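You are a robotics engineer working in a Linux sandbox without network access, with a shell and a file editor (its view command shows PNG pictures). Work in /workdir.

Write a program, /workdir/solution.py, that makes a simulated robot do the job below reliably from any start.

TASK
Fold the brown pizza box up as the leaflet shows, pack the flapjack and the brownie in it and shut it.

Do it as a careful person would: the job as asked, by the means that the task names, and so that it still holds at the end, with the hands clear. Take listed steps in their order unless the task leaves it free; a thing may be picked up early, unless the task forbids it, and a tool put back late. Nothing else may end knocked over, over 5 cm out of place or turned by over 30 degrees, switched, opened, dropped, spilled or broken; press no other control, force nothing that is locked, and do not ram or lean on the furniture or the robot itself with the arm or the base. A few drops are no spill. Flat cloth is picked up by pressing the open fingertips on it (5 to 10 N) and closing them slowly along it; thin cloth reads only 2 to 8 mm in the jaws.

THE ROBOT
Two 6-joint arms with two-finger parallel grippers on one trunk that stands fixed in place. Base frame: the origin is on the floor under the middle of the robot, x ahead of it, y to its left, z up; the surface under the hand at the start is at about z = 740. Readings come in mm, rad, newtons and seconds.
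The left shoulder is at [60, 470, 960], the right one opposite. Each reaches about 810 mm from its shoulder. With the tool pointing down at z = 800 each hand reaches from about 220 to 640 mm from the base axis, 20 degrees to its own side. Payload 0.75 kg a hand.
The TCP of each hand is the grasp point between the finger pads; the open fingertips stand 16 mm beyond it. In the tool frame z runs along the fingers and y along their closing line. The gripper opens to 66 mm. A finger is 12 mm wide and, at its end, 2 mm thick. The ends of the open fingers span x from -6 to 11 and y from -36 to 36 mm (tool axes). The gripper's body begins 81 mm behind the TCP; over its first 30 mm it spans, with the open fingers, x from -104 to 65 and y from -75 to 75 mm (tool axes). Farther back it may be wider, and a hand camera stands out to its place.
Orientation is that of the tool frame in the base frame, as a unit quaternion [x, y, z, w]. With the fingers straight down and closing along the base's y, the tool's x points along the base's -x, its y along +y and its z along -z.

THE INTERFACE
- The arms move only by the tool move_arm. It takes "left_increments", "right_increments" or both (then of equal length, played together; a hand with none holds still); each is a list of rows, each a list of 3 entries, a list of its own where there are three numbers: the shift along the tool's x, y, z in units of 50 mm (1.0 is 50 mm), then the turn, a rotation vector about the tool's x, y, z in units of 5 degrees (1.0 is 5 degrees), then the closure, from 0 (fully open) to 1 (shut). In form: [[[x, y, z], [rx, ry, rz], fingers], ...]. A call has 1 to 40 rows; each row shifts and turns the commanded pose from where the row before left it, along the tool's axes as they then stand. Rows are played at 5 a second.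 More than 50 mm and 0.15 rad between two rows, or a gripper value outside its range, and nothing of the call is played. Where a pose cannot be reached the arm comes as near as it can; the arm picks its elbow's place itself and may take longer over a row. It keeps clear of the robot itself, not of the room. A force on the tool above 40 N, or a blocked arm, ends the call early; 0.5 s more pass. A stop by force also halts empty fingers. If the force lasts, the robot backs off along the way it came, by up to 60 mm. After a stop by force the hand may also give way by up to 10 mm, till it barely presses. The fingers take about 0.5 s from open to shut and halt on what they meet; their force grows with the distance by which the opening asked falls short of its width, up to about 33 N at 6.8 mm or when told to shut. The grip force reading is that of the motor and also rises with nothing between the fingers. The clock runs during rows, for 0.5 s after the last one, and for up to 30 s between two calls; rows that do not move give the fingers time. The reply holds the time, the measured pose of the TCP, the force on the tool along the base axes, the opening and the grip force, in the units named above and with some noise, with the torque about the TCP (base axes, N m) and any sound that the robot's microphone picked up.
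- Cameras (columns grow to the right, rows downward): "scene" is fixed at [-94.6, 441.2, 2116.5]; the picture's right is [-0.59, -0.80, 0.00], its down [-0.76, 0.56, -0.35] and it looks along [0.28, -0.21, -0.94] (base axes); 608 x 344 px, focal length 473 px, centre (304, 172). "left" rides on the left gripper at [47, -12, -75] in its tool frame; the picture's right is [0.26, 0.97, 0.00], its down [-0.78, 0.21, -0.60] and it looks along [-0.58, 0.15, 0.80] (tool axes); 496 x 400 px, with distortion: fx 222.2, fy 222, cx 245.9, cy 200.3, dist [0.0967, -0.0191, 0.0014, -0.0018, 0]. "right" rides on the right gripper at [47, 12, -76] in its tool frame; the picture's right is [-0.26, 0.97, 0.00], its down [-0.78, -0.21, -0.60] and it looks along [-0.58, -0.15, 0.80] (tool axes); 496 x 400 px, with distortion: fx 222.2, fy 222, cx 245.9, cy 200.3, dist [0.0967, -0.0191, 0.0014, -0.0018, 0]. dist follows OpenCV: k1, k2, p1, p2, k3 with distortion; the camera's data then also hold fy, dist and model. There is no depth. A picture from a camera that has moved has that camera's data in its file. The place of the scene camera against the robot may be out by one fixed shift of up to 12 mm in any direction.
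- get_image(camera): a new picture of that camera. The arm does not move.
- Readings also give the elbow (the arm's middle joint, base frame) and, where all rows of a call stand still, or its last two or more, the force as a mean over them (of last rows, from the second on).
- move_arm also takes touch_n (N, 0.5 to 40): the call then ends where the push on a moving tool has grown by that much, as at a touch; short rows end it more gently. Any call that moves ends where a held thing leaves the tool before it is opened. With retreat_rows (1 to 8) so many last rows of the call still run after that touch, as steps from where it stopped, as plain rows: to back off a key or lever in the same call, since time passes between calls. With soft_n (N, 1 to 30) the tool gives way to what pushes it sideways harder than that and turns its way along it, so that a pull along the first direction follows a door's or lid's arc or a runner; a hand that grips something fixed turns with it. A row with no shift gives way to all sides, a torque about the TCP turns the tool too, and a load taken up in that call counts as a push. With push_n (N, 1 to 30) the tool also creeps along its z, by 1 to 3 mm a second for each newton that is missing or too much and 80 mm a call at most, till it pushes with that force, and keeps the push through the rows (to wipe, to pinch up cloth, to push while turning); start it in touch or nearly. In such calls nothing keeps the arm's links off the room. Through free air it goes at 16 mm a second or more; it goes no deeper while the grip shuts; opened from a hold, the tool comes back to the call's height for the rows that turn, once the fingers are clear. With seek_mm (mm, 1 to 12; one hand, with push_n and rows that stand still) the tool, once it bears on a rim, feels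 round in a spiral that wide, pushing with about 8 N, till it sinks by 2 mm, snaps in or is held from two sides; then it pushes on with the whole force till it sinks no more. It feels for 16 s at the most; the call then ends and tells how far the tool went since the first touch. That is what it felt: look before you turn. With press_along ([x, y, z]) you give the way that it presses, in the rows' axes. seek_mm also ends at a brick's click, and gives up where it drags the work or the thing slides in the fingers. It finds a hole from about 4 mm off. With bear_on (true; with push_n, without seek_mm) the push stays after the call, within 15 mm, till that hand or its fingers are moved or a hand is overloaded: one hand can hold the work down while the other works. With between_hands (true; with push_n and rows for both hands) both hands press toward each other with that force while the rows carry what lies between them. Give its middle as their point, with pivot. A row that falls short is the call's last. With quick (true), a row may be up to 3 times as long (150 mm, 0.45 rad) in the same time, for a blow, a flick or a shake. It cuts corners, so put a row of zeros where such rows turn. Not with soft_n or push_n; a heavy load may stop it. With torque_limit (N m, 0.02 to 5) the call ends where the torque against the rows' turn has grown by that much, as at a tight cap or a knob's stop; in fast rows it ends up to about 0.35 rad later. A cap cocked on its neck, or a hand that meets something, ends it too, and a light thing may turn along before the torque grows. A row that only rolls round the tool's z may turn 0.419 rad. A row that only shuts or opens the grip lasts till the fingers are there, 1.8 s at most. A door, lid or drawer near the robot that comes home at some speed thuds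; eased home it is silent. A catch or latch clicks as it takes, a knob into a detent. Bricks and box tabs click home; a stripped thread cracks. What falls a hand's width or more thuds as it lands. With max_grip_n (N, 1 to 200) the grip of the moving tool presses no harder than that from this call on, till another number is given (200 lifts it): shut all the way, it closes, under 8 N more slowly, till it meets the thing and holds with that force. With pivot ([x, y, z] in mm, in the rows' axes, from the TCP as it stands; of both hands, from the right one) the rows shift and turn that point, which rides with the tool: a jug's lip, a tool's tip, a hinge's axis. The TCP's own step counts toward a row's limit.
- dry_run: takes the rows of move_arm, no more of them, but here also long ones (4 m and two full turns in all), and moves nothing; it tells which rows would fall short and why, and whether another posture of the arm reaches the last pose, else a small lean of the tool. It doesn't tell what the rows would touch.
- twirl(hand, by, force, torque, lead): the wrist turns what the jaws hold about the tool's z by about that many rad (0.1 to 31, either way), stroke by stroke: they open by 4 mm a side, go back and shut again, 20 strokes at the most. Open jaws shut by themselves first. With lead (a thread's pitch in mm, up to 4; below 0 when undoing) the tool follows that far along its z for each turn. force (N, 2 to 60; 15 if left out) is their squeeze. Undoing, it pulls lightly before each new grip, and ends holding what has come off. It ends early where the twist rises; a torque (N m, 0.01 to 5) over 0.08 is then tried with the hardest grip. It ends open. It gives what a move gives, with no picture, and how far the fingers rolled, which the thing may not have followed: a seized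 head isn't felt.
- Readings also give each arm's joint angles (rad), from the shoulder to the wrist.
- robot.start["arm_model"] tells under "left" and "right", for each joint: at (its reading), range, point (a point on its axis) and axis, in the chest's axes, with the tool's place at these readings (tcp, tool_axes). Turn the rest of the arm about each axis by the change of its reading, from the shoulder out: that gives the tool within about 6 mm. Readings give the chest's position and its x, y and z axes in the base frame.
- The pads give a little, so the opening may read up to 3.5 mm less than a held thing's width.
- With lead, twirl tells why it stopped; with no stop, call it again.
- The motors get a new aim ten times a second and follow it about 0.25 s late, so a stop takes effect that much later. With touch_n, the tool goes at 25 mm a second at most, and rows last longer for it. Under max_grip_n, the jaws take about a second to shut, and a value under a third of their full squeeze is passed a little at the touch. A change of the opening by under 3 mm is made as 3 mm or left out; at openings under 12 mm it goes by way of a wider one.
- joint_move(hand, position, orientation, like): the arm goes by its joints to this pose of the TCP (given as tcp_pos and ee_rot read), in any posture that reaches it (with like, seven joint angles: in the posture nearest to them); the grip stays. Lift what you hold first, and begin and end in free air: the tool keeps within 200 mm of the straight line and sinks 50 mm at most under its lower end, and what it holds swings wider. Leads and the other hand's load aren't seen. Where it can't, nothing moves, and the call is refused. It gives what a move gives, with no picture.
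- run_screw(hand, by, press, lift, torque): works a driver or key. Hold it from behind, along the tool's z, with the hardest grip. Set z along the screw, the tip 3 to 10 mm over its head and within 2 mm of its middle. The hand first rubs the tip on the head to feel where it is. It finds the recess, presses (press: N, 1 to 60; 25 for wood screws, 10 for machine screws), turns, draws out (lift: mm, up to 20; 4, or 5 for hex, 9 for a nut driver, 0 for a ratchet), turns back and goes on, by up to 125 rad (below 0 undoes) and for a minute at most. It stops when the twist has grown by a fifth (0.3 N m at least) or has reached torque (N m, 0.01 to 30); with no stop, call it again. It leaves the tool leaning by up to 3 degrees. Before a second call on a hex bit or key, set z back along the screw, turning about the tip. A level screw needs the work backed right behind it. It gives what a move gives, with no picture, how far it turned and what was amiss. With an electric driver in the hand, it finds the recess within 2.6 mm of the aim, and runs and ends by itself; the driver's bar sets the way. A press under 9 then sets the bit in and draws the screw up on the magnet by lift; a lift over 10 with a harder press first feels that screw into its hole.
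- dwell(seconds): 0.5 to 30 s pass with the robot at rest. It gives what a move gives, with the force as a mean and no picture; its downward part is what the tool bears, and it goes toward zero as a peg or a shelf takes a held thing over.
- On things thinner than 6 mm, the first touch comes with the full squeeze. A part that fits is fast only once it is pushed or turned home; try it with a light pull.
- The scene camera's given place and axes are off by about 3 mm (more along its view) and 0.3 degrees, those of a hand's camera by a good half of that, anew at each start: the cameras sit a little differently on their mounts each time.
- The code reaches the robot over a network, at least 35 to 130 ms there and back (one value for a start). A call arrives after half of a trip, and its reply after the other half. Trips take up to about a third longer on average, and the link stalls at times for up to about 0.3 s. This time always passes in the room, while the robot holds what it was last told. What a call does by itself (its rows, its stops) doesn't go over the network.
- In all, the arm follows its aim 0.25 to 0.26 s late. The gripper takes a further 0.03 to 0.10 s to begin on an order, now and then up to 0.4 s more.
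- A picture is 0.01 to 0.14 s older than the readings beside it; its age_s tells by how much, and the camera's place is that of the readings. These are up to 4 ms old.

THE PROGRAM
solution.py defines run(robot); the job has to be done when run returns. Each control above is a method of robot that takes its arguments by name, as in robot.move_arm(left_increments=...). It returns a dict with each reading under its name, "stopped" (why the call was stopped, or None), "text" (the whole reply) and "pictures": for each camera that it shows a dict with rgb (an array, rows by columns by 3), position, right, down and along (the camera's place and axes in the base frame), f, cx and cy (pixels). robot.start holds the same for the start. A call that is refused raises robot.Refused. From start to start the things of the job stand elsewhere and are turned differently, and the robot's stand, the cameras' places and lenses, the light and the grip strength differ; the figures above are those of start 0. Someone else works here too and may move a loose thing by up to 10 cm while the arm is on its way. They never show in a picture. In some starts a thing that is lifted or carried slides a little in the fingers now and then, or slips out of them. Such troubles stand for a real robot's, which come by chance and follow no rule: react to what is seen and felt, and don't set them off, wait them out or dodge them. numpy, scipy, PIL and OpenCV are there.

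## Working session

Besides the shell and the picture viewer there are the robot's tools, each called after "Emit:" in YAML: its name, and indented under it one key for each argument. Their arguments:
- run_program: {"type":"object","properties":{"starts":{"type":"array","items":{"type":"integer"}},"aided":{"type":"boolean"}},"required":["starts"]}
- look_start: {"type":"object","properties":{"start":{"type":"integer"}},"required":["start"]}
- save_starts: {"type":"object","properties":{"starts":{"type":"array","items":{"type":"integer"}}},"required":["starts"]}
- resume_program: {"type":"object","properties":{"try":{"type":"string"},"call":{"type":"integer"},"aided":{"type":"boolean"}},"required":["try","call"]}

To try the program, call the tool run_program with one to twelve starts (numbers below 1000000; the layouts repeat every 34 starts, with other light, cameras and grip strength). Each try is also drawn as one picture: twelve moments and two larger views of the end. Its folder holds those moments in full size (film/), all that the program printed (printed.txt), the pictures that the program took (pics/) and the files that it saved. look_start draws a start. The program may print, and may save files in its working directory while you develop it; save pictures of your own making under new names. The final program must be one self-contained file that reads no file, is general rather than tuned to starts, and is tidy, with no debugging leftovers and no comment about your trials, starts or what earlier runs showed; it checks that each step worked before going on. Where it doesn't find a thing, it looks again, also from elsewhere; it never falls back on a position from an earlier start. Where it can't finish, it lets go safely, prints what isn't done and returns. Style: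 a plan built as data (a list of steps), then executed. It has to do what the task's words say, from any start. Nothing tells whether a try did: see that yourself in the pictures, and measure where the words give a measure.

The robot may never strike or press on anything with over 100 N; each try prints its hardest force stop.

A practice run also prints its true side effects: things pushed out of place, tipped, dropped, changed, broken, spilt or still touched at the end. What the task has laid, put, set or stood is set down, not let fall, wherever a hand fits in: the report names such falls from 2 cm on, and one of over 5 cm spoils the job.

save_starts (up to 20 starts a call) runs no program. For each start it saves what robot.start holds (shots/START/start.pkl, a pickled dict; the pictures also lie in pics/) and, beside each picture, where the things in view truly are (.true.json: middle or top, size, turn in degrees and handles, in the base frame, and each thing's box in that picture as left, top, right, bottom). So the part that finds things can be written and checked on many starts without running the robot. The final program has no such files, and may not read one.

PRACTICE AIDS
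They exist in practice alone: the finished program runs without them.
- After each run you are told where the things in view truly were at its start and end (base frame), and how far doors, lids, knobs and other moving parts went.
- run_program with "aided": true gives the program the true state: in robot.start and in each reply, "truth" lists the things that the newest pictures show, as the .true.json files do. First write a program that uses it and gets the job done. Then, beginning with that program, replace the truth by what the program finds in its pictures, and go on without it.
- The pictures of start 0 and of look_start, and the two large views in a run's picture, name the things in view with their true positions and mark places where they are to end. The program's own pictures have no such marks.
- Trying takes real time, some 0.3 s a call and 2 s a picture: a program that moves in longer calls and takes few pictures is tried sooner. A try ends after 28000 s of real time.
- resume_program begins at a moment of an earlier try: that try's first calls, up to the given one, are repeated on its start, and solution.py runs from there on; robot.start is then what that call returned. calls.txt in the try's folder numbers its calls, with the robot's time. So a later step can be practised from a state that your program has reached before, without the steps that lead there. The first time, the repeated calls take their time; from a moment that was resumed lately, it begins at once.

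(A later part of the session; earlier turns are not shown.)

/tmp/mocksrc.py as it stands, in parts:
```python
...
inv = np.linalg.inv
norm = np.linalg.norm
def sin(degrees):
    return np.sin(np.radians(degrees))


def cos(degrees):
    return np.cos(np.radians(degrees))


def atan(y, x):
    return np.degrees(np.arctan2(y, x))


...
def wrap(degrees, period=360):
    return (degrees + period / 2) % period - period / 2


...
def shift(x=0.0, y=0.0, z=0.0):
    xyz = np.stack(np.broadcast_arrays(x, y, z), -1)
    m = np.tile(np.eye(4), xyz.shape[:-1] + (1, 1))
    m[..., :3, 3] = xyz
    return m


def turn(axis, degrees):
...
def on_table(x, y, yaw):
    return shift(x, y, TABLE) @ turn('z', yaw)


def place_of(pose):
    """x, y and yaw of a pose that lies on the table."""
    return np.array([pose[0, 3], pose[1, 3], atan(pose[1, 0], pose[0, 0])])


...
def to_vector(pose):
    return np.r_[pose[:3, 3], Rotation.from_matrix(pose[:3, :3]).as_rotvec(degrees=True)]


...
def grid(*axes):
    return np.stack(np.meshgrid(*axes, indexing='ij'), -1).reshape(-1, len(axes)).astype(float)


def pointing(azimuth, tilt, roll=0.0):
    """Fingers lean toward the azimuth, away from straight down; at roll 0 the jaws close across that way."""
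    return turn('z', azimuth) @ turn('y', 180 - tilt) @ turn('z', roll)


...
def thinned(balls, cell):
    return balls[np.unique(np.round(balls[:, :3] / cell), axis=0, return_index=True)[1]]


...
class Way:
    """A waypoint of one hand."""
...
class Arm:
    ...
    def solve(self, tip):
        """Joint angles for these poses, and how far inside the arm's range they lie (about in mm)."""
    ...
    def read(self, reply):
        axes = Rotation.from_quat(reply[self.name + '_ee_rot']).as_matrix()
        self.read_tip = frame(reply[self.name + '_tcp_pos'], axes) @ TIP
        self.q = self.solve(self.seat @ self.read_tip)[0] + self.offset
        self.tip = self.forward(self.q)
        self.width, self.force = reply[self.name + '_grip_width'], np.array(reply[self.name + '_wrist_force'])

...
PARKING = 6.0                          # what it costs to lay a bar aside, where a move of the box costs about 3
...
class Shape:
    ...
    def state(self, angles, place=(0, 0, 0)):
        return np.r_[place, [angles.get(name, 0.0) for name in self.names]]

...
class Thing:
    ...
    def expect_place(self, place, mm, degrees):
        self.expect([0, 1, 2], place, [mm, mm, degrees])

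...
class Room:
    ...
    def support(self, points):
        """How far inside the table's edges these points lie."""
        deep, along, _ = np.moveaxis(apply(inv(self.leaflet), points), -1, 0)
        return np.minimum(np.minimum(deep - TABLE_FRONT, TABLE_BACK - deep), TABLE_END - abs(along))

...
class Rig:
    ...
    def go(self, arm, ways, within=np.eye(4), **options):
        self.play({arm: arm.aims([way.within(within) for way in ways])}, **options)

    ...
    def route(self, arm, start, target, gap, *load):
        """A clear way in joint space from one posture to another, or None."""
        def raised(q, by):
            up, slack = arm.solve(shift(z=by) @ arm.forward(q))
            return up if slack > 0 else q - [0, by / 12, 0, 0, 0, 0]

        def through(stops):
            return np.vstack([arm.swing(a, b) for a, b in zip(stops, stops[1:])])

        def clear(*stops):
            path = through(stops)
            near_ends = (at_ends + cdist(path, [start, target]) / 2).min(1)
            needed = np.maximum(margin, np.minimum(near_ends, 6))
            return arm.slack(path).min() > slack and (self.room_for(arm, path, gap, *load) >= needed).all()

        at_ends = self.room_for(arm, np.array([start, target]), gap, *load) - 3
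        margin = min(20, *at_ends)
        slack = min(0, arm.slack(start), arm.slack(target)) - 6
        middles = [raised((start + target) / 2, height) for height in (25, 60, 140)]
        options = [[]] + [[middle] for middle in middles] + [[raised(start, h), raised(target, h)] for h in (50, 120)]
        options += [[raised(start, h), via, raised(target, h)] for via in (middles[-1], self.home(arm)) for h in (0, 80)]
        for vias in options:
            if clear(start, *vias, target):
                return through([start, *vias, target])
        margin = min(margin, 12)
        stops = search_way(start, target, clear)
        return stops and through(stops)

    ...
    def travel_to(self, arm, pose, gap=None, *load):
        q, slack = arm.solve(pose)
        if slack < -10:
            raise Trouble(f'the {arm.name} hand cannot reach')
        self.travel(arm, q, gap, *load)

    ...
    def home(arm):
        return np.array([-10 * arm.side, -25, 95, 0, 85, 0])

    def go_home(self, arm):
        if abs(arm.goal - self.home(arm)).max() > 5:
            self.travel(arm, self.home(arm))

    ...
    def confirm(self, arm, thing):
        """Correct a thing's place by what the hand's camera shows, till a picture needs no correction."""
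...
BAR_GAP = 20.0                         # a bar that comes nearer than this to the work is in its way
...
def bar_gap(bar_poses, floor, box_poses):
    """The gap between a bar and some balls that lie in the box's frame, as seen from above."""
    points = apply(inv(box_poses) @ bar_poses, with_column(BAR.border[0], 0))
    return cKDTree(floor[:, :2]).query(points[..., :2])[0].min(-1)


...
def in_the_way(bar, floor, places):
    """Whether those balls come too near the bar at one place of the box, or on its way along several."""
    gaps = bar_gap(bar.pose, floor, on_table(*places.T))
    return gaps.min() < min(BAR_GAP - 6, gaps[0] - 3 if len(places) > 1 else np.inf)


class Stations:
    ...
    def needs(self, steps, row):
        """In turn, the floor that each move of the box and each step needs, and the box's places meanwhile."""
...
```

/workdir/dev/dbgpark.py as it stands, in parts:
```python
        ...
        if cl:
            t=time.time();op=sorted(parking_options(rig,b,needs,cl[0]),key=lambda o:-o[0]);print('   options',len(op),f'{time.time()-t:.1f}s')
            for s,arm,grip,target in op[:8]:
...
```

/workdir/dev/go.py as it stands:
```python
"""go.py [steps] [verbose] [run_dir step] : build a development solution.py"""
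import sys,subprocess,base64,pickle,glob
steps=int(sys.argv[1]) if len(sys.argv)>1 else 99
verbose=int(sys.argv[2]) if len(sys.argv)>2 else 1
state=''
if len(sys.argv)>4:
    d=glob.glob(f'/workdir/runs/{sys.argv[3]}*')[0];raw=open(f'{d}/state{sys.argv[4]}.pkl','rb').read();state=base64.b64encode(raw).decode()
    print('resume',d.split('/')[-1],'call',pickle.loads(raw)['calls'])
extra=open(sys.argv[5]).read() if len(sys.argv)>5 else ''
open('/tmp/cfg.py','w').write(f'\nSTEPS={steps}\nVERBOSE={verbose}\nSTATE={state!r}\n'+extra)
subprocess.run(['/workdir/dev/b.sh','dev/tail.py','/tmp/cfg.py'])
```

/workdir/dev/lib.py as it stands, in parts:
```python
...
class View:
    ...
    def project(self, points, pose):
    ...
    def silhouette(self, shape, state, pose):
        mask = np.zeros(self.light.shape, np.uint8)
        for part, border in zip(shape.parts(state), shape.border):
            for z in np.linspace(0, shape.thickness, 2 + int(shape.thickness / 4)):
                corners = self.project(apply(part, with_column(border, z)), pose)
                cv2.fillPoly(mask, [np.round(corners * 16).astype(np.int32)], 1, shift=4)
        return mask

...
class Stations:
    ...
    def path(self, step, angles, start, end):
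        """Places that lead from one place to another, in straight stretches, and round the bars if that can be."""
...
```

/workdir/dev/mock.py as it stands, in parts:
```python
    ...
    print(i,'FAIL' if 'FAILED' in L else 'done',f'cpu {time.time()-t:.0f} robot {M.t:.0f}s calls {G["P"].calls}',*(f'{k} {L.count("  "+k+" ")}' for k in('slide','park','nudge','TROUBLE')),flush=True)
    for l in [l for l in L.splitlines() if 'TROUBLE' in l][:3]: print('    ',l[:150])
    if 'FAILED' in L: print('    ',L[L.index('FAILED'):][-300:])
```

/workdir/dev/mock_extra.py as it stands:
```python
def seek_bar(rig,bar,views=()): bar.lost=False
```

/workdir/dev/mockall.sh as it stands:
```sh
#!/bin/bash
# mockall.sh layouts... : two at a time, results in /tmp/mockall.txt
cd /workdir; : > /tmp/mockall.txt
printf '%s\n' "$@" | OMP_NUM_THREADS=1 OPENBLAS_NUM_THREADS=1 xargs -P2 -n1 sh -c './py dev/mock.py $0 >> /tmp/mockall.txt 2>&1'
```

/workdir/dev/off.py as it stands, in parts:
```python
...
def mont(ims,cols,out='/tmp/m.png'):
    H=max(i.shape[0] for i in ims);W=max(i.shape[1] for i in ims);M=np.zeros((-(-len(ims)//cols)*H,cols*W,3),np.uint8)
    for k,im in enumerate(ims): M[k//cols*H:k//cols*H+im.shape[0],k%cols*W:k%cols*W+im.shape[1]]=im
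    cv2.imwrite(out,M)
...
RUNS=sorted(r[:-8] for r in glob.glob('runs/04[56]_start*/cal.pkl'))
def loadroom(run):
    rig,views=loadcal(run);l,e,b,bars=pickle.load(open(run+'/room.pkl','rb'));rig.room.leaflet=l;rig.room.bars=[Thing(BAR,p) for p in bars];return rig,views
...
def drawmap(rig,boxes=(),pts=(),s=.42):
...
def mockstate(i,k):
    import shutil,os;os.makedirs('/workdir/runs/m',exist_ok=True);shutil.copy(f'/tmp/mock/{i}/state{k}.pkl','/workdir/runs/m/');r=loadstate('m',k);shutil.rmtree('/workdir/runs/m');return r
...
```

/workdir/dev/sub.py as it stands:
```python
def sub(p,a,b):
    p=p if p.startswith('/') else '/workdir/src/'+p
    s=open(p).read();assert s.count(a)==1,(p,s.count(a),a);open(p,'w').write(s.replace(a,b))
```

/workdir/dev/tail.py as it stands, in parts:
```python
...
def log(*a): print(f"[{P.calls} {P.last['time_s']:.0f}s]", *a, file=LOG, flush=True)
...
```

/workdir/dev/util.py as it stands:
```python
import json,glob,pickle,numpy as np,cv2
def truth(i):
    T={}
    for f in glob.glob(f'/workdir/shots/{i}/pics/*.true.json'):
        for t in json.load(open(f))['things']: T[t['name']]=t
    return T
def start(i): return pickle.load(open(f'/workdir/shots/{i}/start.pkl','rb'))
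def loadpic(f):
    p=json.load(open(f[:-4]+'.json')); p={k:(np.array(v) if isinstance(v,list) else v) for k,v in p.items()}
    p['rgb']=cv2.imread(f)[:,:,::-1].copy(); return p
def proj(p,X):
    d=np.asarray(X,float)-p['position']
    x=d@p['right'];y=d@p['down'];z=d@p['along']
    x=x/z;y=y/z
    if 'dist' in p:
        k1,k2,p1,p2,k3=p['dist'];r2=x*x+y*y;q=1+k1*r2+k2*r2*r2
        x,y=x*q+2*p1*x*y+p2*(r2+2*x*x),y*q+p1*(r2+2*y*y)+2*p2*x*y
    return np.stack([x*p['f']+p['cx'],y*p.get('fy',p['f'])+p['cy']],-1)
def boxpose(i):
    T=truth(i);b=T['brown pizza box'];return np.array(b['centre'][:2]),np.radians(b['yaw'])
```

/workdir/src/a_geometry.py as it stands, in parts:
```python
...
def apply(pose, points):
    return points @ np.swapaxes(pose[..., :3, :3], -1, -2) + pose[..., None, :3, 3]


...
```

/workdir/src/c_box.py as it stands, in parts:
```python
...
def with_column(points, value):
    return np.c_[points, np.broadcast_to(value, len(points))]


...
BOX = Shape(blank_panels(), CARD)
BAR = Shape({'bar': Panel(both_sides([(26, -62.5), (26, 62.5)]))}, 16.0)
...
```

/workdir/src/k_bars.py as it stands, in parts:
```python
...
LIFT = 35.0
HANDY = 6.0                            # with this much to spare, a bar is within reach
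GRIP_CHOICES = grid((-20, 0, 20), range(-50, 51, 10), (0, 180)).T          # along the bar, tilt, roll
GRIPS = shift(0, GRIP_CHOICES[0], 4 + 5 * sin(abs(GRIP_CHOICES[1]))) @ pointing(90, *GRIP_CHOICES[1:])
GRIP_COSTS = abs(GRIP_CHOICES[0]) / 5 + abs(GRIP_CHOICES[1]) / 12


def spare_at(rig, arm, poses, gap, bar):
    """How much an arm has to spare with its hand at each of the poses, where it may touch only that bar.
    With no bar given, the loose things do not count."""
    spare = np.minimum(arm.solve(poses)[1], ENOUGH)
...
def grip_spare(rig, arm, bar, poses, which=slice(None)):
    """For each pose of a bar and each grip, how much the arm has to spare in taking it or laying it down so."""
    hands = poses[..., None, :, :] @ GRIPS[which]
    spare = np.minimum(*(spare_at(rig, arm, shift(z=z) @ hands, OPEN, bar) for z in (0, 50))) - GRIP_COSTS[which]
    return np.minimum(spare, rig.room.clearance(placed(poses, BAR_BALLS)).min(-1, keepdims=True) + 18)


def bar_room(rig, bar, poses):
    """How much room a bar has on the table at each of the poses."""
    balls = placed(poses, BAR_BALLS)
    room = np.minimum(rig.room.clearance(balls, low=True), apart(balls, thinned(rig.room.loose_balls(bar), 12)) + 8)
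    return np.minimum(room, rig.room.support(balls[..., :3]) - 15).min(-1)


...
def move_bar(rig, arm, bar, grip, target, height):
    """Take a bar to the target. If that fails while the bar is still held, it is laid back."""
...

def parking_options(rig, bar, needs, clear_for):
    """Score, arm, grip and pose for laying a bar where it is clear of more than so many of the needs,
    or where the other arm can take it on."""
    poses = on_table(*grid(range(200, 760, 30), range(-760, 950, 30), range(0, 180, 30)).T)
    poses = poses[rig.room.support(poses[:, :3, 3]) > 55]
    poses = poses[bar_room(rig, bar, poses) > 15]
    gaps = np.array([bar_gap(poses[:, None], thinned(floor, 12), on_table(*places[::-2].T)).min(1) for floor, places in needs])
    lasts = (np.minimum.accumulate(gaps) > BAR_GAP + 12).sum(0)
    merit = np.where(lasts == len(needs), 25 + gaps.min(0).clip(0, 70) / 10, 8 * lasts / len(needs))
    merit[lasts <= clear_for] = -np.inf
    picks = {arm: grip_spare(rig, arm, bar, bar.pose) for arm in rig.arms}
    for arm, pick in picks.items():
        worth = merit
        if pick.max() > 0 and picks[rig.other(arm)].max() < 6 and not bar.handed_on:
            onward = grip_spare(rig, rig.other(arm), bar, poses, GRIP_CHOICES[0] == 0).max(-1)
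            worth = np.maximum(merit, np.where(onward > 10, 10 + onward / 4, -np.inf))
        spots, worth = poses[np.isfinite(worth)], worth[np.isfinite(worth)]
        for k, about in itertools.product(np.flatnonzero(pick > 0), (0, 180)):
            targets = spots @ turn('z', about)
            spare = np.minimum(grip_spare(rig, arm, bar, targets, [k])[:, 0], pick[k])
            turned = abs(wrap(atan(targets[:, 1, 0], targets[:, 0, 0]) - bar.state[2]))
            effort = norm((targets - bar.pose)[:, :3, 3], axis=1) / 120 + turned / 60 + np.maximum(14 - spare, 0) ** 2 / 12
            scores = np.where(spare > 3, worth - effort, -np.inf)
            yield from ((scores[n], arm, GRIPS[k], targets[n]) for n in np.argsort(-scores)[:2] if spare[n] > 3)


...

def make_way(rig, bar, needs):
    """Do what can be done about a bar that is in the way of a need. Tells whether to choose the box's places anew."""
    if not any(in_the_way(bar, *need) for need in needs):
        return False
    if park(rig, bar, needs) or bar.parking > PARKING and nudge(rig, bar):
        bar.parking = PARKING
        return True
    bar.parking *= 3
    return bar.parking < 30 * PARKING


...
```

```bash
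cd /workdir; cat > /tmp/e.py <<'E'
from sub import sub
s=open('/workdir/src/k_bars.py').read()
a=s.index('def parking_options');b=s.index('def make_way')
s=s[:a]+'''def parking_spots(rig, bar, needs, clear_for):
    """Poses for a bar and their merit. Best are those clear of all needs, next those from which an arm can take it
    on to such a one, last those clear of more than so many needs."""
    poses = on_table(*grid(range(200, 760, 30), range(-760, 950, 30), range(0, 180, 30)).T)
    poses = poses[rig.room.support(poses[:, :3, 3]) > 55]
    poses = poses[bar_room(rig, bar, poses) > 15]
    gaps = np.array([bar_gap(poses[:, None], thinned(floor, 8), on_table(*places[::-2].T)).min(1)
                     for floor, places in needs])
    lasts = (np.minimum.accumulate(gaps) > 2 * BAR_GAP).sum(0)
    lasting = lasts == len(needs)
    merit = np.where(lasting, 30 + gaps.min(0).clip(0, 70) / 10, 8 * lasts / len(needs))
    merit[lasts <= clear_for] = -np.inf
    for arm in () if bar.handed_on else rig.arms:
        spare = grip_spare(rig, arm, bar, poses, PLAIN_GRIPS)
        onward = spare[:, spare[lasting].max(0, initial=0) > 8].max(1, initial=0)
        merit = np.maximum(merit, np.where(onward > 10, 12 + onward / 4, -np.inf))
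    return poses[np.isfinite(merit)], merit[np.isfinite(merit)]


def parking_options(rig, bar, spots, merit):
    """Score, arm, grip and pose for laying a bar on one of the spots."""
    for arm in rig.arms:
        pick = grip_spare(rig, arm, bar, bar.pose)
        for k, about in itertools.product(np.flatnonzero(pick > 0), (0, 180)):
            targets = spots @ turn('z', about)
            spare = np.minimum(grip_spare(rig, arm, bar, targets, [k])[:, 0], pick[k])
            far = norm((targets - bar.pose)[:, :3, 3], axis=1)
            turned = abs(wrap(atan(targets[:, 1, 0], targets[:, 0, 0]) - bar.state[2]))
            scores = merit - far / 120 - turned / 60 - np.maximum(14 - spare, 0) ** 2 / 20
            scores[(spare < 2) | (far + turned < 25)] = -np.inf
            best = np.argsort(-scores)[:6]
            yield from ((scores[n], arm, GRIPS[k], targets[n]) for n in best if scores[n] > -np.inf)


def park(rig, bar, needs):
    """Lay a bar aside, where it is in the way of the needs later or not at all. Tells whether there was a place."""
    clash = next(k for k, need in enumerate(needs) if in_the_way(bar, *need))
    options = sorted(parking_options(rig, bar, *parking_spots(rig, bar, needs, clash)), key=lambda option: -option[0])
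    for _ in range(6):
        if not options:
            break
        _, arm, grip, target = options[0]
        start, end = (arm.solve(shift(z=LIFT) @ pose @ grip)[0] for pose in (bar.pose, target))
        if rig.route(arm, start, end, 0, bar, grip) is not None:
            move_bar(rig, arm, bar, grip, target, LIFT)
            rig.confirm(arm, bar)
            bar.lost, bar.handed_on = False, any(in_the_way(bar, *need) for need in needs)
            rig.go_home(arm)
            return True
        options = [option for option in options if norm(to_vector(inv(target @ grip) @ option[3] @ option[2])) > 80]
    return False


def ease(rig, pose):
    """How much an arm has to spare in reaching for a bar that lies there."""
    return max(grip_spare(rig, arm, None, pose).max() for arm in rig.arms)


def pushed(contact, far):
    """Where a bar gets to, in its own frame, when a finger goes so far along the x of a frame on its side."""
    pose = shift()
    for _ in range(int(far / 5)):
        lever = (pose @ contact - pose)[1::-1, 3] * [-1, 1] / GYRATION
        step = np.linalg.solve(np.eye(2) + np.outer(lever, lever), 5 * contact[:2, 0])
        pose = shift(*step) @ pose @ turn('z', np.degrees(lever @ step / GYRATION))
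    return pose


def nudge(rig, bar):
    """Push a bar that is hard to reach along the table with shut fingers. Tells whether that could be of use."""
    options, now = [], ease(rig, bar.pose)
    if now > HANDY:
        return False
    azimuth, tilt, roll = grid(range(0, 360, 30), (0, 15, 30, 45), range(0, 360, 90)).T
    overhang = 12 * np.tan(np.radians(tilt + 15)) * np.maximum(-cos(azimuth), 0)
    hands = shift(-7 - overhang, 0, 4 + 5 * sin(tilt)) @ pointing(azimuth, tilt, roll)
    for contact, far in itertools.product(CONTACTS, (30, 50, 70)):
        moved = np.array([pushed(contact, part * far) for part in (0, .5, 1)])
        room, gain = bar_room(rig, bar, bar.pose @ moved), ease(rig, bar.pose @ moved[-1])
        if room[1:].min() >= min(10, room[0]) and gain > now + 8:
            line = contact @ shift(np.array([-12, -12, far, far - 8]), 0, np.array([45, 0, 0, 45]))
            for arm in rig.arms:
                spare = spare_at(rig, arm, (bar.pose @ line)[:, None] @ hands, 0, bar).min(0) - tilt / 8
                if spare.max() > 0:
                    score = min(gain, 16) + min(spare.max(), 12) - far / 25
                    options.append((score, arm, line @ hands[spare.argmax()], moved[-1]))
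    if not options:
        return False
    _, arm, line, move = max(options, key=lambda option: option[0])
    bar.lost = True
    rig.travel_to(arm, bar.pose @ line[0], 0)
    rig.confirm(arm, bar)
    rig.go(arm, [Way(pose, 0, pace=8) for pose in line[1:]], bar.pose)
    bar.expect_place(place_of(bar.pose @ move), 12, 10)
    rig.go_home(arm)
    return True


'''+s[b:]
open('/workdir/src/k_bars.py','w').write(s)
sub('k_bars.py',"GRIP_COSTS = abs(GRIP_CHOICES[0]) / 5 + abs(GRIP_CHOICES[1]) / 12\n","""GRIP_COSTS = abs(GRIP_CHOICES[0]) / 5 + abs(GRIP_CHOICES[1]) / 12
PLAIN_GRIPS = (GRIP_CHOICES[0] == 0) & (GRIP_CHOICES[1] % 20 == 0)
CONTACTS = [turn('z', heading) @ shift(-half, along)                       # where to push, x pointing into the bar
            for heading in range(0, 360, 90) for half, along in ([(62.5, 0)] if heading % 180 else grid([26], (-35, 0, 35)))]
GYRATION = 36.0                        # the mean distance of its underside from its middle
""")
sub('k_bars.py',"""        bar.parking = PARKING
        return True
""","""        bar.parking = 2 * PARKING
        return True
""")
sub('e_rig.py',"""        options += [[raised(start, h), via, raised(target, h)] for via in (middles[-1], self.home(arm)) for h in (0, 80)]
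""","""        overhead = [np.r_[q[0], self.home(arm)[1:5], q[5]] for q in (start, target)]
        options += [[raised(start, h), *vias, raised(target, h)]
                    for vias in (middles[-1:], [self.home(arm)], overhead) for h in (0, 80)]
""")
sub('/workdir/dev/dbgpark.py',"parking_options(rig,b,needs,cl[0])","parking_options(rig,b,*parking_spots(rig,b,needs,cl[0]))")
E
./py /tmp/e.py; python3 dev/go.py 99 0; cp solution.py /tmp/mocksrc.py; time SRC=/tmp/mocksrc.py timeout 570 dev/mockall.sh 1 11 4 8 21 13; grep -v "^[a-z]" /tmp/mockall.txt | cut -c1-200
```

```text
1 FAIL cpu 59 robot 143s calls 54 slide 1 park 1 nudge 0 TROUBLE 4
     [41 111s]   TROUBLE in prepare: a bar is in the way 
     [44 119s]   TROUBLE in prepare: a bar is in the way 
     [47 127s]   TROUBLE in prepare: a bar is in the way 
     FAILED Traceback (most recent call last):
  File "<string>", line 113, in run
  File "<string>", line 2259, in carry_out

[54 143s] end 

11 done cpu 93 robot 1142s calls 381 slide 6 park 3 nudge 1 TROUBLE 0
4 FAIL cpu 97 robot 1059s calls 379 slide 9 park 3 nudge 0 TROUBLE 4
     [366 1036s]   TROUBLE in prepare: no place on the table to pack a bar 
     [369 1042s]   TROUBLE in prepare: no place on the table to pack a bar 
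     [372 1048s]   TROUBLE in prepare: no place on the table to pack a bar 
     FAILED Traceback (most recent call last):
  File "<string>", line 113, in run
  File "<string>", line 2259, in carry_out

[379 1059s] end 

8 done cpu 91 robot 1096s calls 372 slide 7 park 2 nudge 0 TROUBLE 0
21 FAIL cpu 90 robot 972s calls 332 slide 6 park 1 nudge 1 TROUBLE 4
     [314 928s]   TROUBLE in prepare: no place on the table to pack a bar 
     [320 947s]   TROUBLE in prepare: no place on the table to pack a bar 
     [325 958s]   TROUBLE in prepare: no place on the table to pack a bar 
     FAILED Traceback (most recent call last):
  File "<string>", line 113, in run
  File "<string>", line 2259, in carry_out

[332 972s] end 

13 done cpu 97 robot 1146s calls 389 slide 8 park 2 nudge 2 TROUBLE 0
real	4m42.374s
user	8m24.419s
sys	0m15.635s
```

```bash
cd /workdir; sed -i 's#grep -v#grep -v#' dev/mockall.sh; sed -i "s/    if 'FAILED' in L: print('    ',L\[L.index('FAILED'):\]\[-300:\])/    if 'Error' in L: print('    ',L[L.index('FAILED'):][-300:])/; s/if 'TROUBLE' in l\]\[:3\]/if 'TROUBLE' in l][:1]/" dev/mock.py; for i in 1 4 21; do grep -E "park|nudge|slid to|== 1[23]" /tmp/mock/$i/log.txt | cut -c1-90 | tr -s ' ' | head -22; echo; done; timeout 550 ./py dev/dbgpark.py 1:0 4:0;  cat > /tmp/a.py <<'E'
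from off import *
ims=[cv2.imread('/tmp/m.png')]
row=[]
for i in (4,21):
    k=max(int(f.split('state')[1][:-4]) for f in glob.glob(f'/tmp/mock/{i}/state*.pkl'))
    rig,plan=mockstate(i,k);print(i,k,[(b.state[:3],[int(grip_spare(rig,a,None,b.pose).max()) for a in rig.arms]) for b in rig.room.bars]);row.append(drawmap(rig,s=.45))
cv2.imwrite('/tmp/m.png',np.vstack(ims+[np.hstack(row)]))
E
./py /tmp/a.py
```

```text
[13 26s] park at [ 620. -250. 150.] True 
[13 26s] cannot-park [ 620. -250. 150.] True 
[13 26s] cannot-park [ 620. -250. 150.] True 
[13 26s] cannot-park [ 620. -250. 150.] True 
[17 38s] slid to [420. 0. 31.] 
[21 51s] cannot-park [ 620. -250. 150.] True 
[41 111s] cannot-park [ 620. -250. 150.] True 
[44 119s] cannot-park [ 620. -250. 150.] True 
[47 127s] cannot-park [ 620. -250. 150.] True 
[50 135s] cannot-park [ 620. -250. 150.] True 

[13 24s] park at [ 410. -40. -150.] True 
[25 57s] park at [ 260. 740. -150.] False 
[36 80s] park at [680. 170. 90.] False 
[40 96s] slid to [440. 30. 35.] 
[69 179s] slid to [500. -30. 27.] 
[98 263s] slid to [400. -60. 11.] 
[143 396s] slid to [420. -30. 27.] 
[209 589s] slid to [400. -60. 3.] 
[242 689s] slid to [680. -90. 83.] 
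[251 713s] slid to [660. -90. 75.] 
[320 913s] slid to [365. 40. 19.] 
[329 935s] slid to [320. 60. 11.] 
[350 994s] == 12 pack a bar
[366 1036s] == 13 pack a bar

[14 37s] park at [ 260. 740. -150.] False 
[18 50s] slid to [420. 120. 29.] 
[47 131s] slid to [500. 0. 21.] 
[76 212s] slid to [400. 180. 53.] 
[103 286s] slid to [460. 0. 29.] 
[209 613s] slid to [500. -90. 29.] 
[278 809s] slid to [420. 30. -3.] 
[299 878s] == 12 pack a bar
[314 928s] == 13 pack a bar
[320 947s] nudge to [ 691. 215. -157.] 

1 row [(420, 0, 31), (460, -60, 23), (400, -60, 15), (420, -30, 23), (420, -90, 7), (660, -90, 79), (380, 0, 0)] 47s
  bar [ 399. -146. -160.] clash [0, 1, 3, 4, 5, 6, 8, 9, 10, 11, 12, 14, 15, 16, 18, 19, 20, 21] pick [0, 25] ease 25
   options 172 0.8s
    -2 right [ 620. -250.  150.] True 0.0s
  bar [634. 119.  34.] clash [] pick [4, -209] ease 4
4 row [(360, 60, 34), (480, -60, 34), (400, -60, 10), (420, -30, 26), (400, -60, 2), (460, -120, 10), (320, 60, 10)] 47s
  bar [ 490. -105. -140.] clash [0, 1, 3, 4, 5, 7, 8, 9, 10, 11, 12, 14, 15, 16] pick [-3, 20] ease 20
   options 468 1.1s
    17 right [ 410.  -40. -150.] True 0.0s
  bar [586.  55.  27.] clash [13] pick [13, -116] ease 13
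   options 88 0.7s
    31 left [260. 710.  30.] True 0.1s
4 13 [(array([680., 170.,  90.]), [5, -182])]
21 13 [(array([665., 211., 167.]), [-49, -162])]
```

View /tmp/m.png

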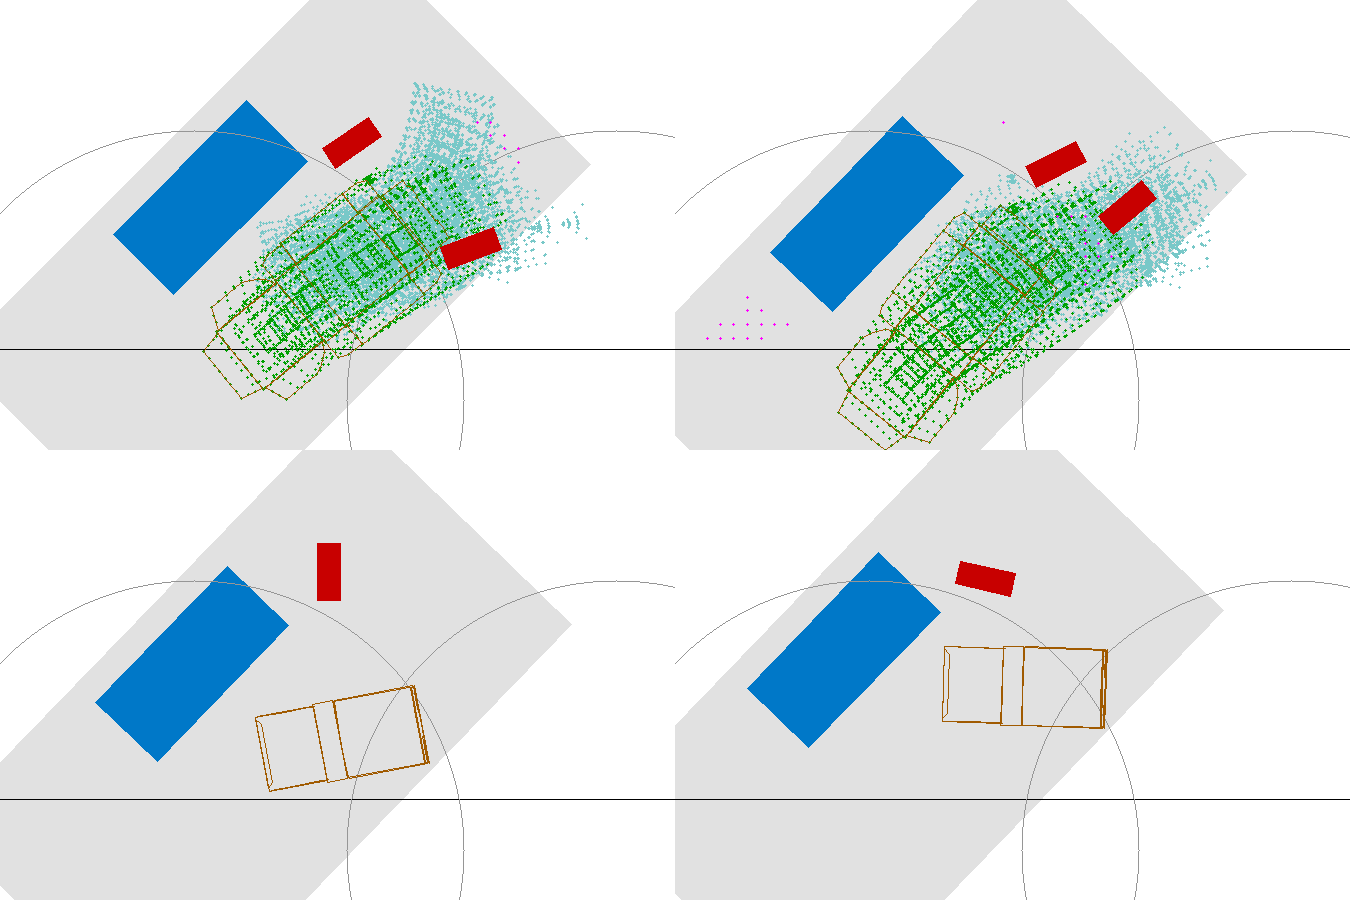

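```bash
cd /workdir; cat > /tmp/a.py <<'E'
from off import *
import os
fs=[]
for run in ('060_start12','061_start12','059_start12'):
    d=glob.glob(f'runs/{run}')[0];p=sorted(glob.glob(d+'/pics/*.png'),key=lambda f:int(f.split('/')[-1].split('_')[0]));print(run,len(p),[os.path.basename(x) for x in p[-14:]])
print(open('runs/060_start12/log.txt').read()[-2600:])
E
./py /tmp/a.py | tr -s ' ' | cut -c1-330
```

```text
060_start12 34 ['523_right.png', '524_right.png', '528_left.png', '533_right.png', '536_right.png', '537_right.png', '540_left.png', '545_right.png', '548_right.png', '549_right.png', '550_right.png', '553_left.png', '559_right.png', '561_scene.png']
061_start12 9 ['500_right.png', '520_right.png', '523_right.png', '543_right.png', '546_right.png', '549_right.png', '552_right.png', '556_right.png', '558_scene.png']
059_start12 22 ['489_right.png', '492_left.png', '493_left.png', '494_left.png', '515_right.png', '518_right.png', '521_left.png', '522_left.png', '543_right.png', '546_right.png', '549_left.png', '550_left.png', '571_right.png', '573_scene.png']
. 4.] w2 IW=98 x=413 fx=410 bx=424
[445 1283s] l confirm err [-4. -1. 1.] rb:93/89 lb:90/85 WT:62/81 
[446 1290s] l raise lag[3. 4. 2.] F[-2. 3. 1.] w0 lb=90 BW=90 LID=41
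[448 1297s] r free lag[ 1. -0. -1.] F[ 2. 1. -1.] w26 x=409 y=-26 yaw=-11 fx=407 fy=-51 fyaw=78 bx=422 by=11
[449 1299s] l lower lag[-1. 1. 3.] F[ 1. -0. 3.] w0 LID=63
[451 1306s] r catch lag[-3. -0. -3.] F[-0. -0. 2.] w66 BW=88 LID=68 FL=-0 x=406 yaw=-13 fx=403 bx=420 byaw=-103
[452 1310s] l block lag[1. 5. 1.] F[-3. 3. 0.] w0 BW=90 LID=66 y=-29 fy=-54 by=8
[453 1313s] r tuck lag[-3. 3. -3.] F[-2. -2. 1.] w66 LID=79 FL=-27 x=404 y=-34 fx=401 fy=-58 bx=418 by=5
[454 1314s] r press lag[-4. 1. -0.] F[ 2. -0. 8.] w66 LID=90 FL=-40
[456 1325s] r off lag[-1. 0. 1.] F[ 0. 1. -0.] w66 BW=86 LID=64 FL=-6 y=-35
[457 1326s] l leave lag[-1. -0. 1.] F[-0. 0. -1.] w0 BW=85 LID=66 by=3
[463 1343s] inspect err [-5. 7. 1.] rb:93/89 WT:62/81 BW:90/83 LID:54/60 FL:63/-6 lw:88/91 | LID=60
[463 1343s] cast left spare 9 at [399. -28. -12.]
[466 1348s] r confirm err [-6. 1. 1.] rb:93/89 WT:62/81 BW:90/83 LID:54/60 FL:63/-6 lw:88/91 
[467 1352s] r take lag[3. 1. 3.] F[-2. -4. 7.] w2 FL=-0 x=408 y=-26 yaw=-11 fx=406 fy=-50 bx=421 by=13 byaw=-101
[469 1356s] TROUBLE in confirm: a thing is not where it was 
[475 1375s] inspect err [-6. 2. 0.] rb:93/89 WT:62/81 FL:63/-0 lw:87/91 | 
[475 1375s] cast left spare 9 at [403. -23. -10.]
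[478 1381s] r confirm err [-7. -1. 0.] rb:93/89 WT:62/81 FL:63/-0 lw:87/91 
[479 1384s] r take lag[ 2. -1. 3.] F[-2. -4. 6.] w2 x=411 y=-20 fx=409 fy=-45 fyaw=80 by=18
[481 1389s] TROUBLE in confirm: a thing is not where it was bx=423
[485 1404s] sync right [ 2. -9. 3. 0. 0. -0.]
[487 1408s] inspect err [-6. 3. 0.] rb:93/89 WT:62/81 BW:86/83 LID:58/60 FL:63/1 lw:86/91 | 
[487 1408s] cast left spare 9 at [405. -17. -9.]
[491 1415s] r confirm err [-8. -4. 0.] rb:93/89 WT:62/81 BW:86/83 LID:58/60 FL:63/1 lw:86/91 
[492 1418s] r take lag[2. 2. 1.] F[-0. -3. 7.] w2 x=413 y=-17 fx=411 fy=-43 by=21 byaw=-99
[494 1423s] TROUBLE in confirm: a thing is not where it was 
[500 1442s] inspect err [-6. 3. 0.] rb:93/89 WT:62/81 BW:85/83 FL:62/1 lw:85/91 | BW=83 x=411 fx=409 fy=-41
FAILED Traceback (most recent call last):
 File "solution.py", line 2328, in run
 carry_out(rig, stations, plan); plan.pop(0)
 ~~~~~~~~~^^^^^^^^^^^^^^^^^^^^^
 File "solution.py", line 2204, in carry_out
 raise Trouble(f'could not {step.title}')
<run_path>.Trouble: could not shut the lid

[501 1442s] end 
```

```bash
cd /workdir; cat > /tmp/a.py <<'E'
from off import *
fs=['runs/059_start12/pics/'+f for f in ('489_right.png','492_left.png','515_right.png','521_left.png','573_scene.png')]+sorted(glob.glob('runs/060_start12/pics/*.png'))[:4]
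mont([cv2.imread(f) for f in fs],3);print(fs)
E
./py /tmp/a.py; ls shots | wc -l; ls shots | head -50 | tr '\n' ' '
```

```text
['runs/059_start12/pics/489_right.png', 'runs/059_start12/pics/492_left.png', 'runs/059_start12/pics/515_right.png', 'runs/059_start12/pics/521_left.png', 'runs/059_start12/pics/573_scene.png', 'runs/060_start12/pics/426_right.png', 'runs/060_start12/pics/434_right.png', 'runs/060_start12/pics/437_right.png', 'runs/060_start12/pics/440_left.png']
34
0 1 10 11 12 13 14 15 16 17 18 19 2 20 21 22 23 24 25 26 27 28 29 3 30 31 32 33 4 5 6 7 8 9 
```

View /tmp/m.png

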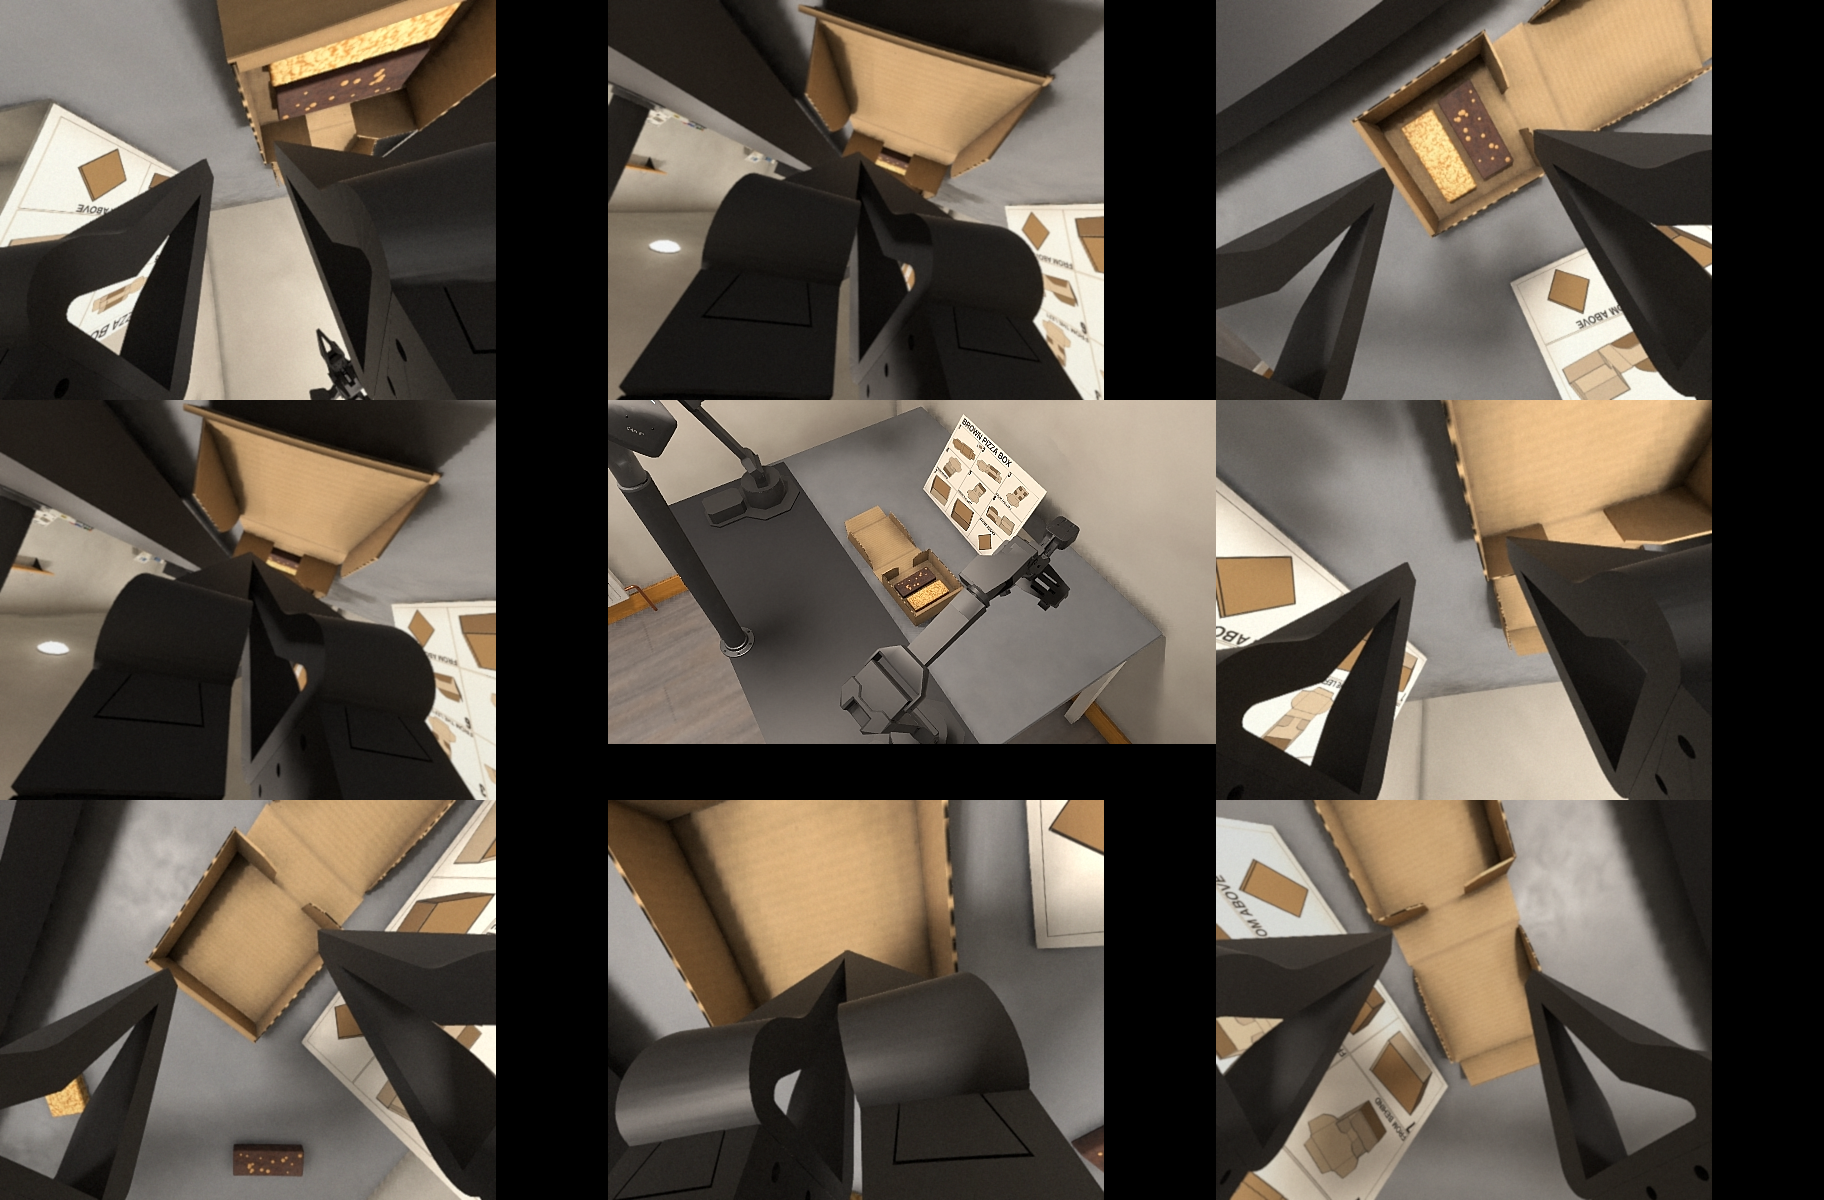

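```bash
cd /workdir; cat > /tmp/a.py <<'E'
from off import *
print(len(RUNS))
def feats(v):
    rgb=cv2.GaussianBlur(v.rgb,(0,0),.8)+4;L=np.log(rgb)
    return L
rows=[]
for run in RUNS:
    try: rig,views=loadroom(run)
    except Exception as e: continue
    i=int(run.split('start')[1]);T=util.truth(i%34)
    out={}
    for v in views:
        if v.arm is None: continue
        L=feats(v);ok=v.light>0
        card=ndimage.binary_erosion(v.silhouette(BOX,rig.room.box.state,v.pose),iterations=3)&ok&(v.light>v.dark)
        if card.sum()<500: continue
        c=np.median(L[card],0)
        tab=ok&(v.light>v.dark)&(v.brown<np.percentile(v.brown[ok&(v.light>v.dark)],30));t=np.median(L[tab],0)
        out.setdefault('table',[]).append(t-c)
        for b in rig.room.bars:
            m=np.zeros(v.light.shape,np.uint8);cv2.fillPoly(m,[np.round(v.project(apply(b.pose,with_column(BAR.border[0]*.8,16)),v.pose)).astype(np.int32)],1);m=(m>0)&ok
            if m.sum()>150:
                d=np.median(L[m],0)-c
                if np.median(v.brown[m])>np.median(v.brown[tab])+.05: out.setdefault('flap' if d[1]>-.35 else 'brow',[]).append(d)
    def f(a):
        a=np.array(a);x=np.c_[a[:,1],a[:,0]-a[:,1],a[:,1]-a[:,2]];return ' '.join(f'{m:+.2f}~{s:.2f}' for m,s in zip(x.mean(0),x.std(0)))
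    print(i,*(f'| {k} {f(out[k])}' for k in ('table','flap','brow') if k in out))
E
./py /tmp/a.py
```

```text
11
24 | table -0.12~0.05 -0.18~0.00 -0.30~0.01 | flap +0.26~0.04 +0.03~0.02 +0.17~0.02 | brow -0.76~0.05 +0.10~0.01 -0.12~0.01
7 | table -0.13~0.11 -0.19~0.01 -0.31~0.01 | flap +0.28~0.02 +0.04~0.00 +0.19~0.02 | brow -0.73~0.03 +0.09~0.01 -0.13~0.01
0 | table -0.18~0.10 -0.18~0.01 -0.30~0.01 | flap +0.13~0.06 +0.06~0.01 +0.21~0.01 | brow -0.78~0.04 +0.10~0.00 -0.13~0.01
1 | table -0.19~0.07 -0.19~0.00 -0.30~0.00 | flap +0.18~0.09 +0.05~0.01 +0.20~0.02 | brow -0.76~0.04 +0.09~0.01 -0.13~0.01
12 | table -0.21~0.17 -0.17~0.01 -0.30~0.02 | flap +0.09~0.14 +0.04~0.02 +0.19~0.02 | brow -0.77~0.11 +0.11~0.01 -0.13~0.01
15 | table -0.14~0.05 -0.19~0.01 -0.31~0.00 | flap +0.20~0.08 +0.04~0.01 +0.21~0.01 | brow -0.75~0.04 +0.10~0.01 -0.13~0.01
19 | table -0.15~0.08 -0.18~0.01 -0.30~0.01 | flap +0.26~0.05 +0.05~0.01 +0.20~0.02 | brow -0.71~0.06 +0.10~0.01 -0.12~0.01
21 | table -0.17~0.11 -0.18~0.00 -0.30~0.01 | flap +0.26~0.04 +0.04~0.00 +0.20~0.01 | brow -0.71~0.03 +0.09~0.01 -0.11~0.00
30 | table -0.16~0.06 -0.19~0.00 -0.31~0.00 | flap +0.27~0.02 +0.04~0.00 +0.19~0.01 | brow -0.83~0.07 +0.10~0.01 -0.14~0.01
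32 | table -0.09~0.10 -0.16~0.04 -0.28~0.06 | flap +0.27~0.10 -0.07~0.04 +0.11~0.04 | brow -0.65~0.13 +0.12~0.04 -0.10~0.07
4 | table -0.12~0.10 -0.19~0.01 -0.29~0.03 | flap +0.17~0.11 +0.06~0.00 +0.20~0.02 | brow -0.71~0.07 +0.08~0.01 -0.12~0.04
```

```bash
cd /workdir; cat > /tmp/a.py <<'E'
from off import *
fs=['runs/059_start12/pics/515_right.png','runs/059_start12/pics/489_right.png']
for r in ('062_start3','062_start24'):
    p=sorted(glob.glob(f'runs/{r}/pics/*right.png'),key=lambda f:int(f.split('/')[-1].split('_')[0]));fs.append(p[-1])
ims=[]
for f in fs:
    rgb=cv2.imread(f)[...,::-1].astype(np.float32);L=np.log(cv2.GaussianBlur(rgb,(0,0),1)+4)
    rg,gb=L[...,0]-L[...,1],L[...,1]-L[...,2];p=.857*rg-.514*gb;al=.514*rg+.857*gb
    light=rgb.mean(2);lit=light>.45*np.percentile(light,70);tab=lit&(al<np.percentile(al[lit],30))
    p-=np.median(p[tab]);al-=np.median(al[tab]);br=L[...,1]-np.median(L[...,1][tab])
    def col(x,lo,hi): return cv2.applyColorMap((np.clip((x-lo)/(hi-lo),0,1)*255).astype(np.uint8),cv2.COLORMAP_TURBO)
    ims+=[cv2.resize(x,None,fx=.7,fy=.7,interpolation=cv2.INTER_AREA) for x in (cv2.imread(f),col(p,-.15,.15),col(al,0,.7),col(br,-1,1))]
mont(ims,4)
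E
./py /tmp/a.py
```

```text
(no output)
```

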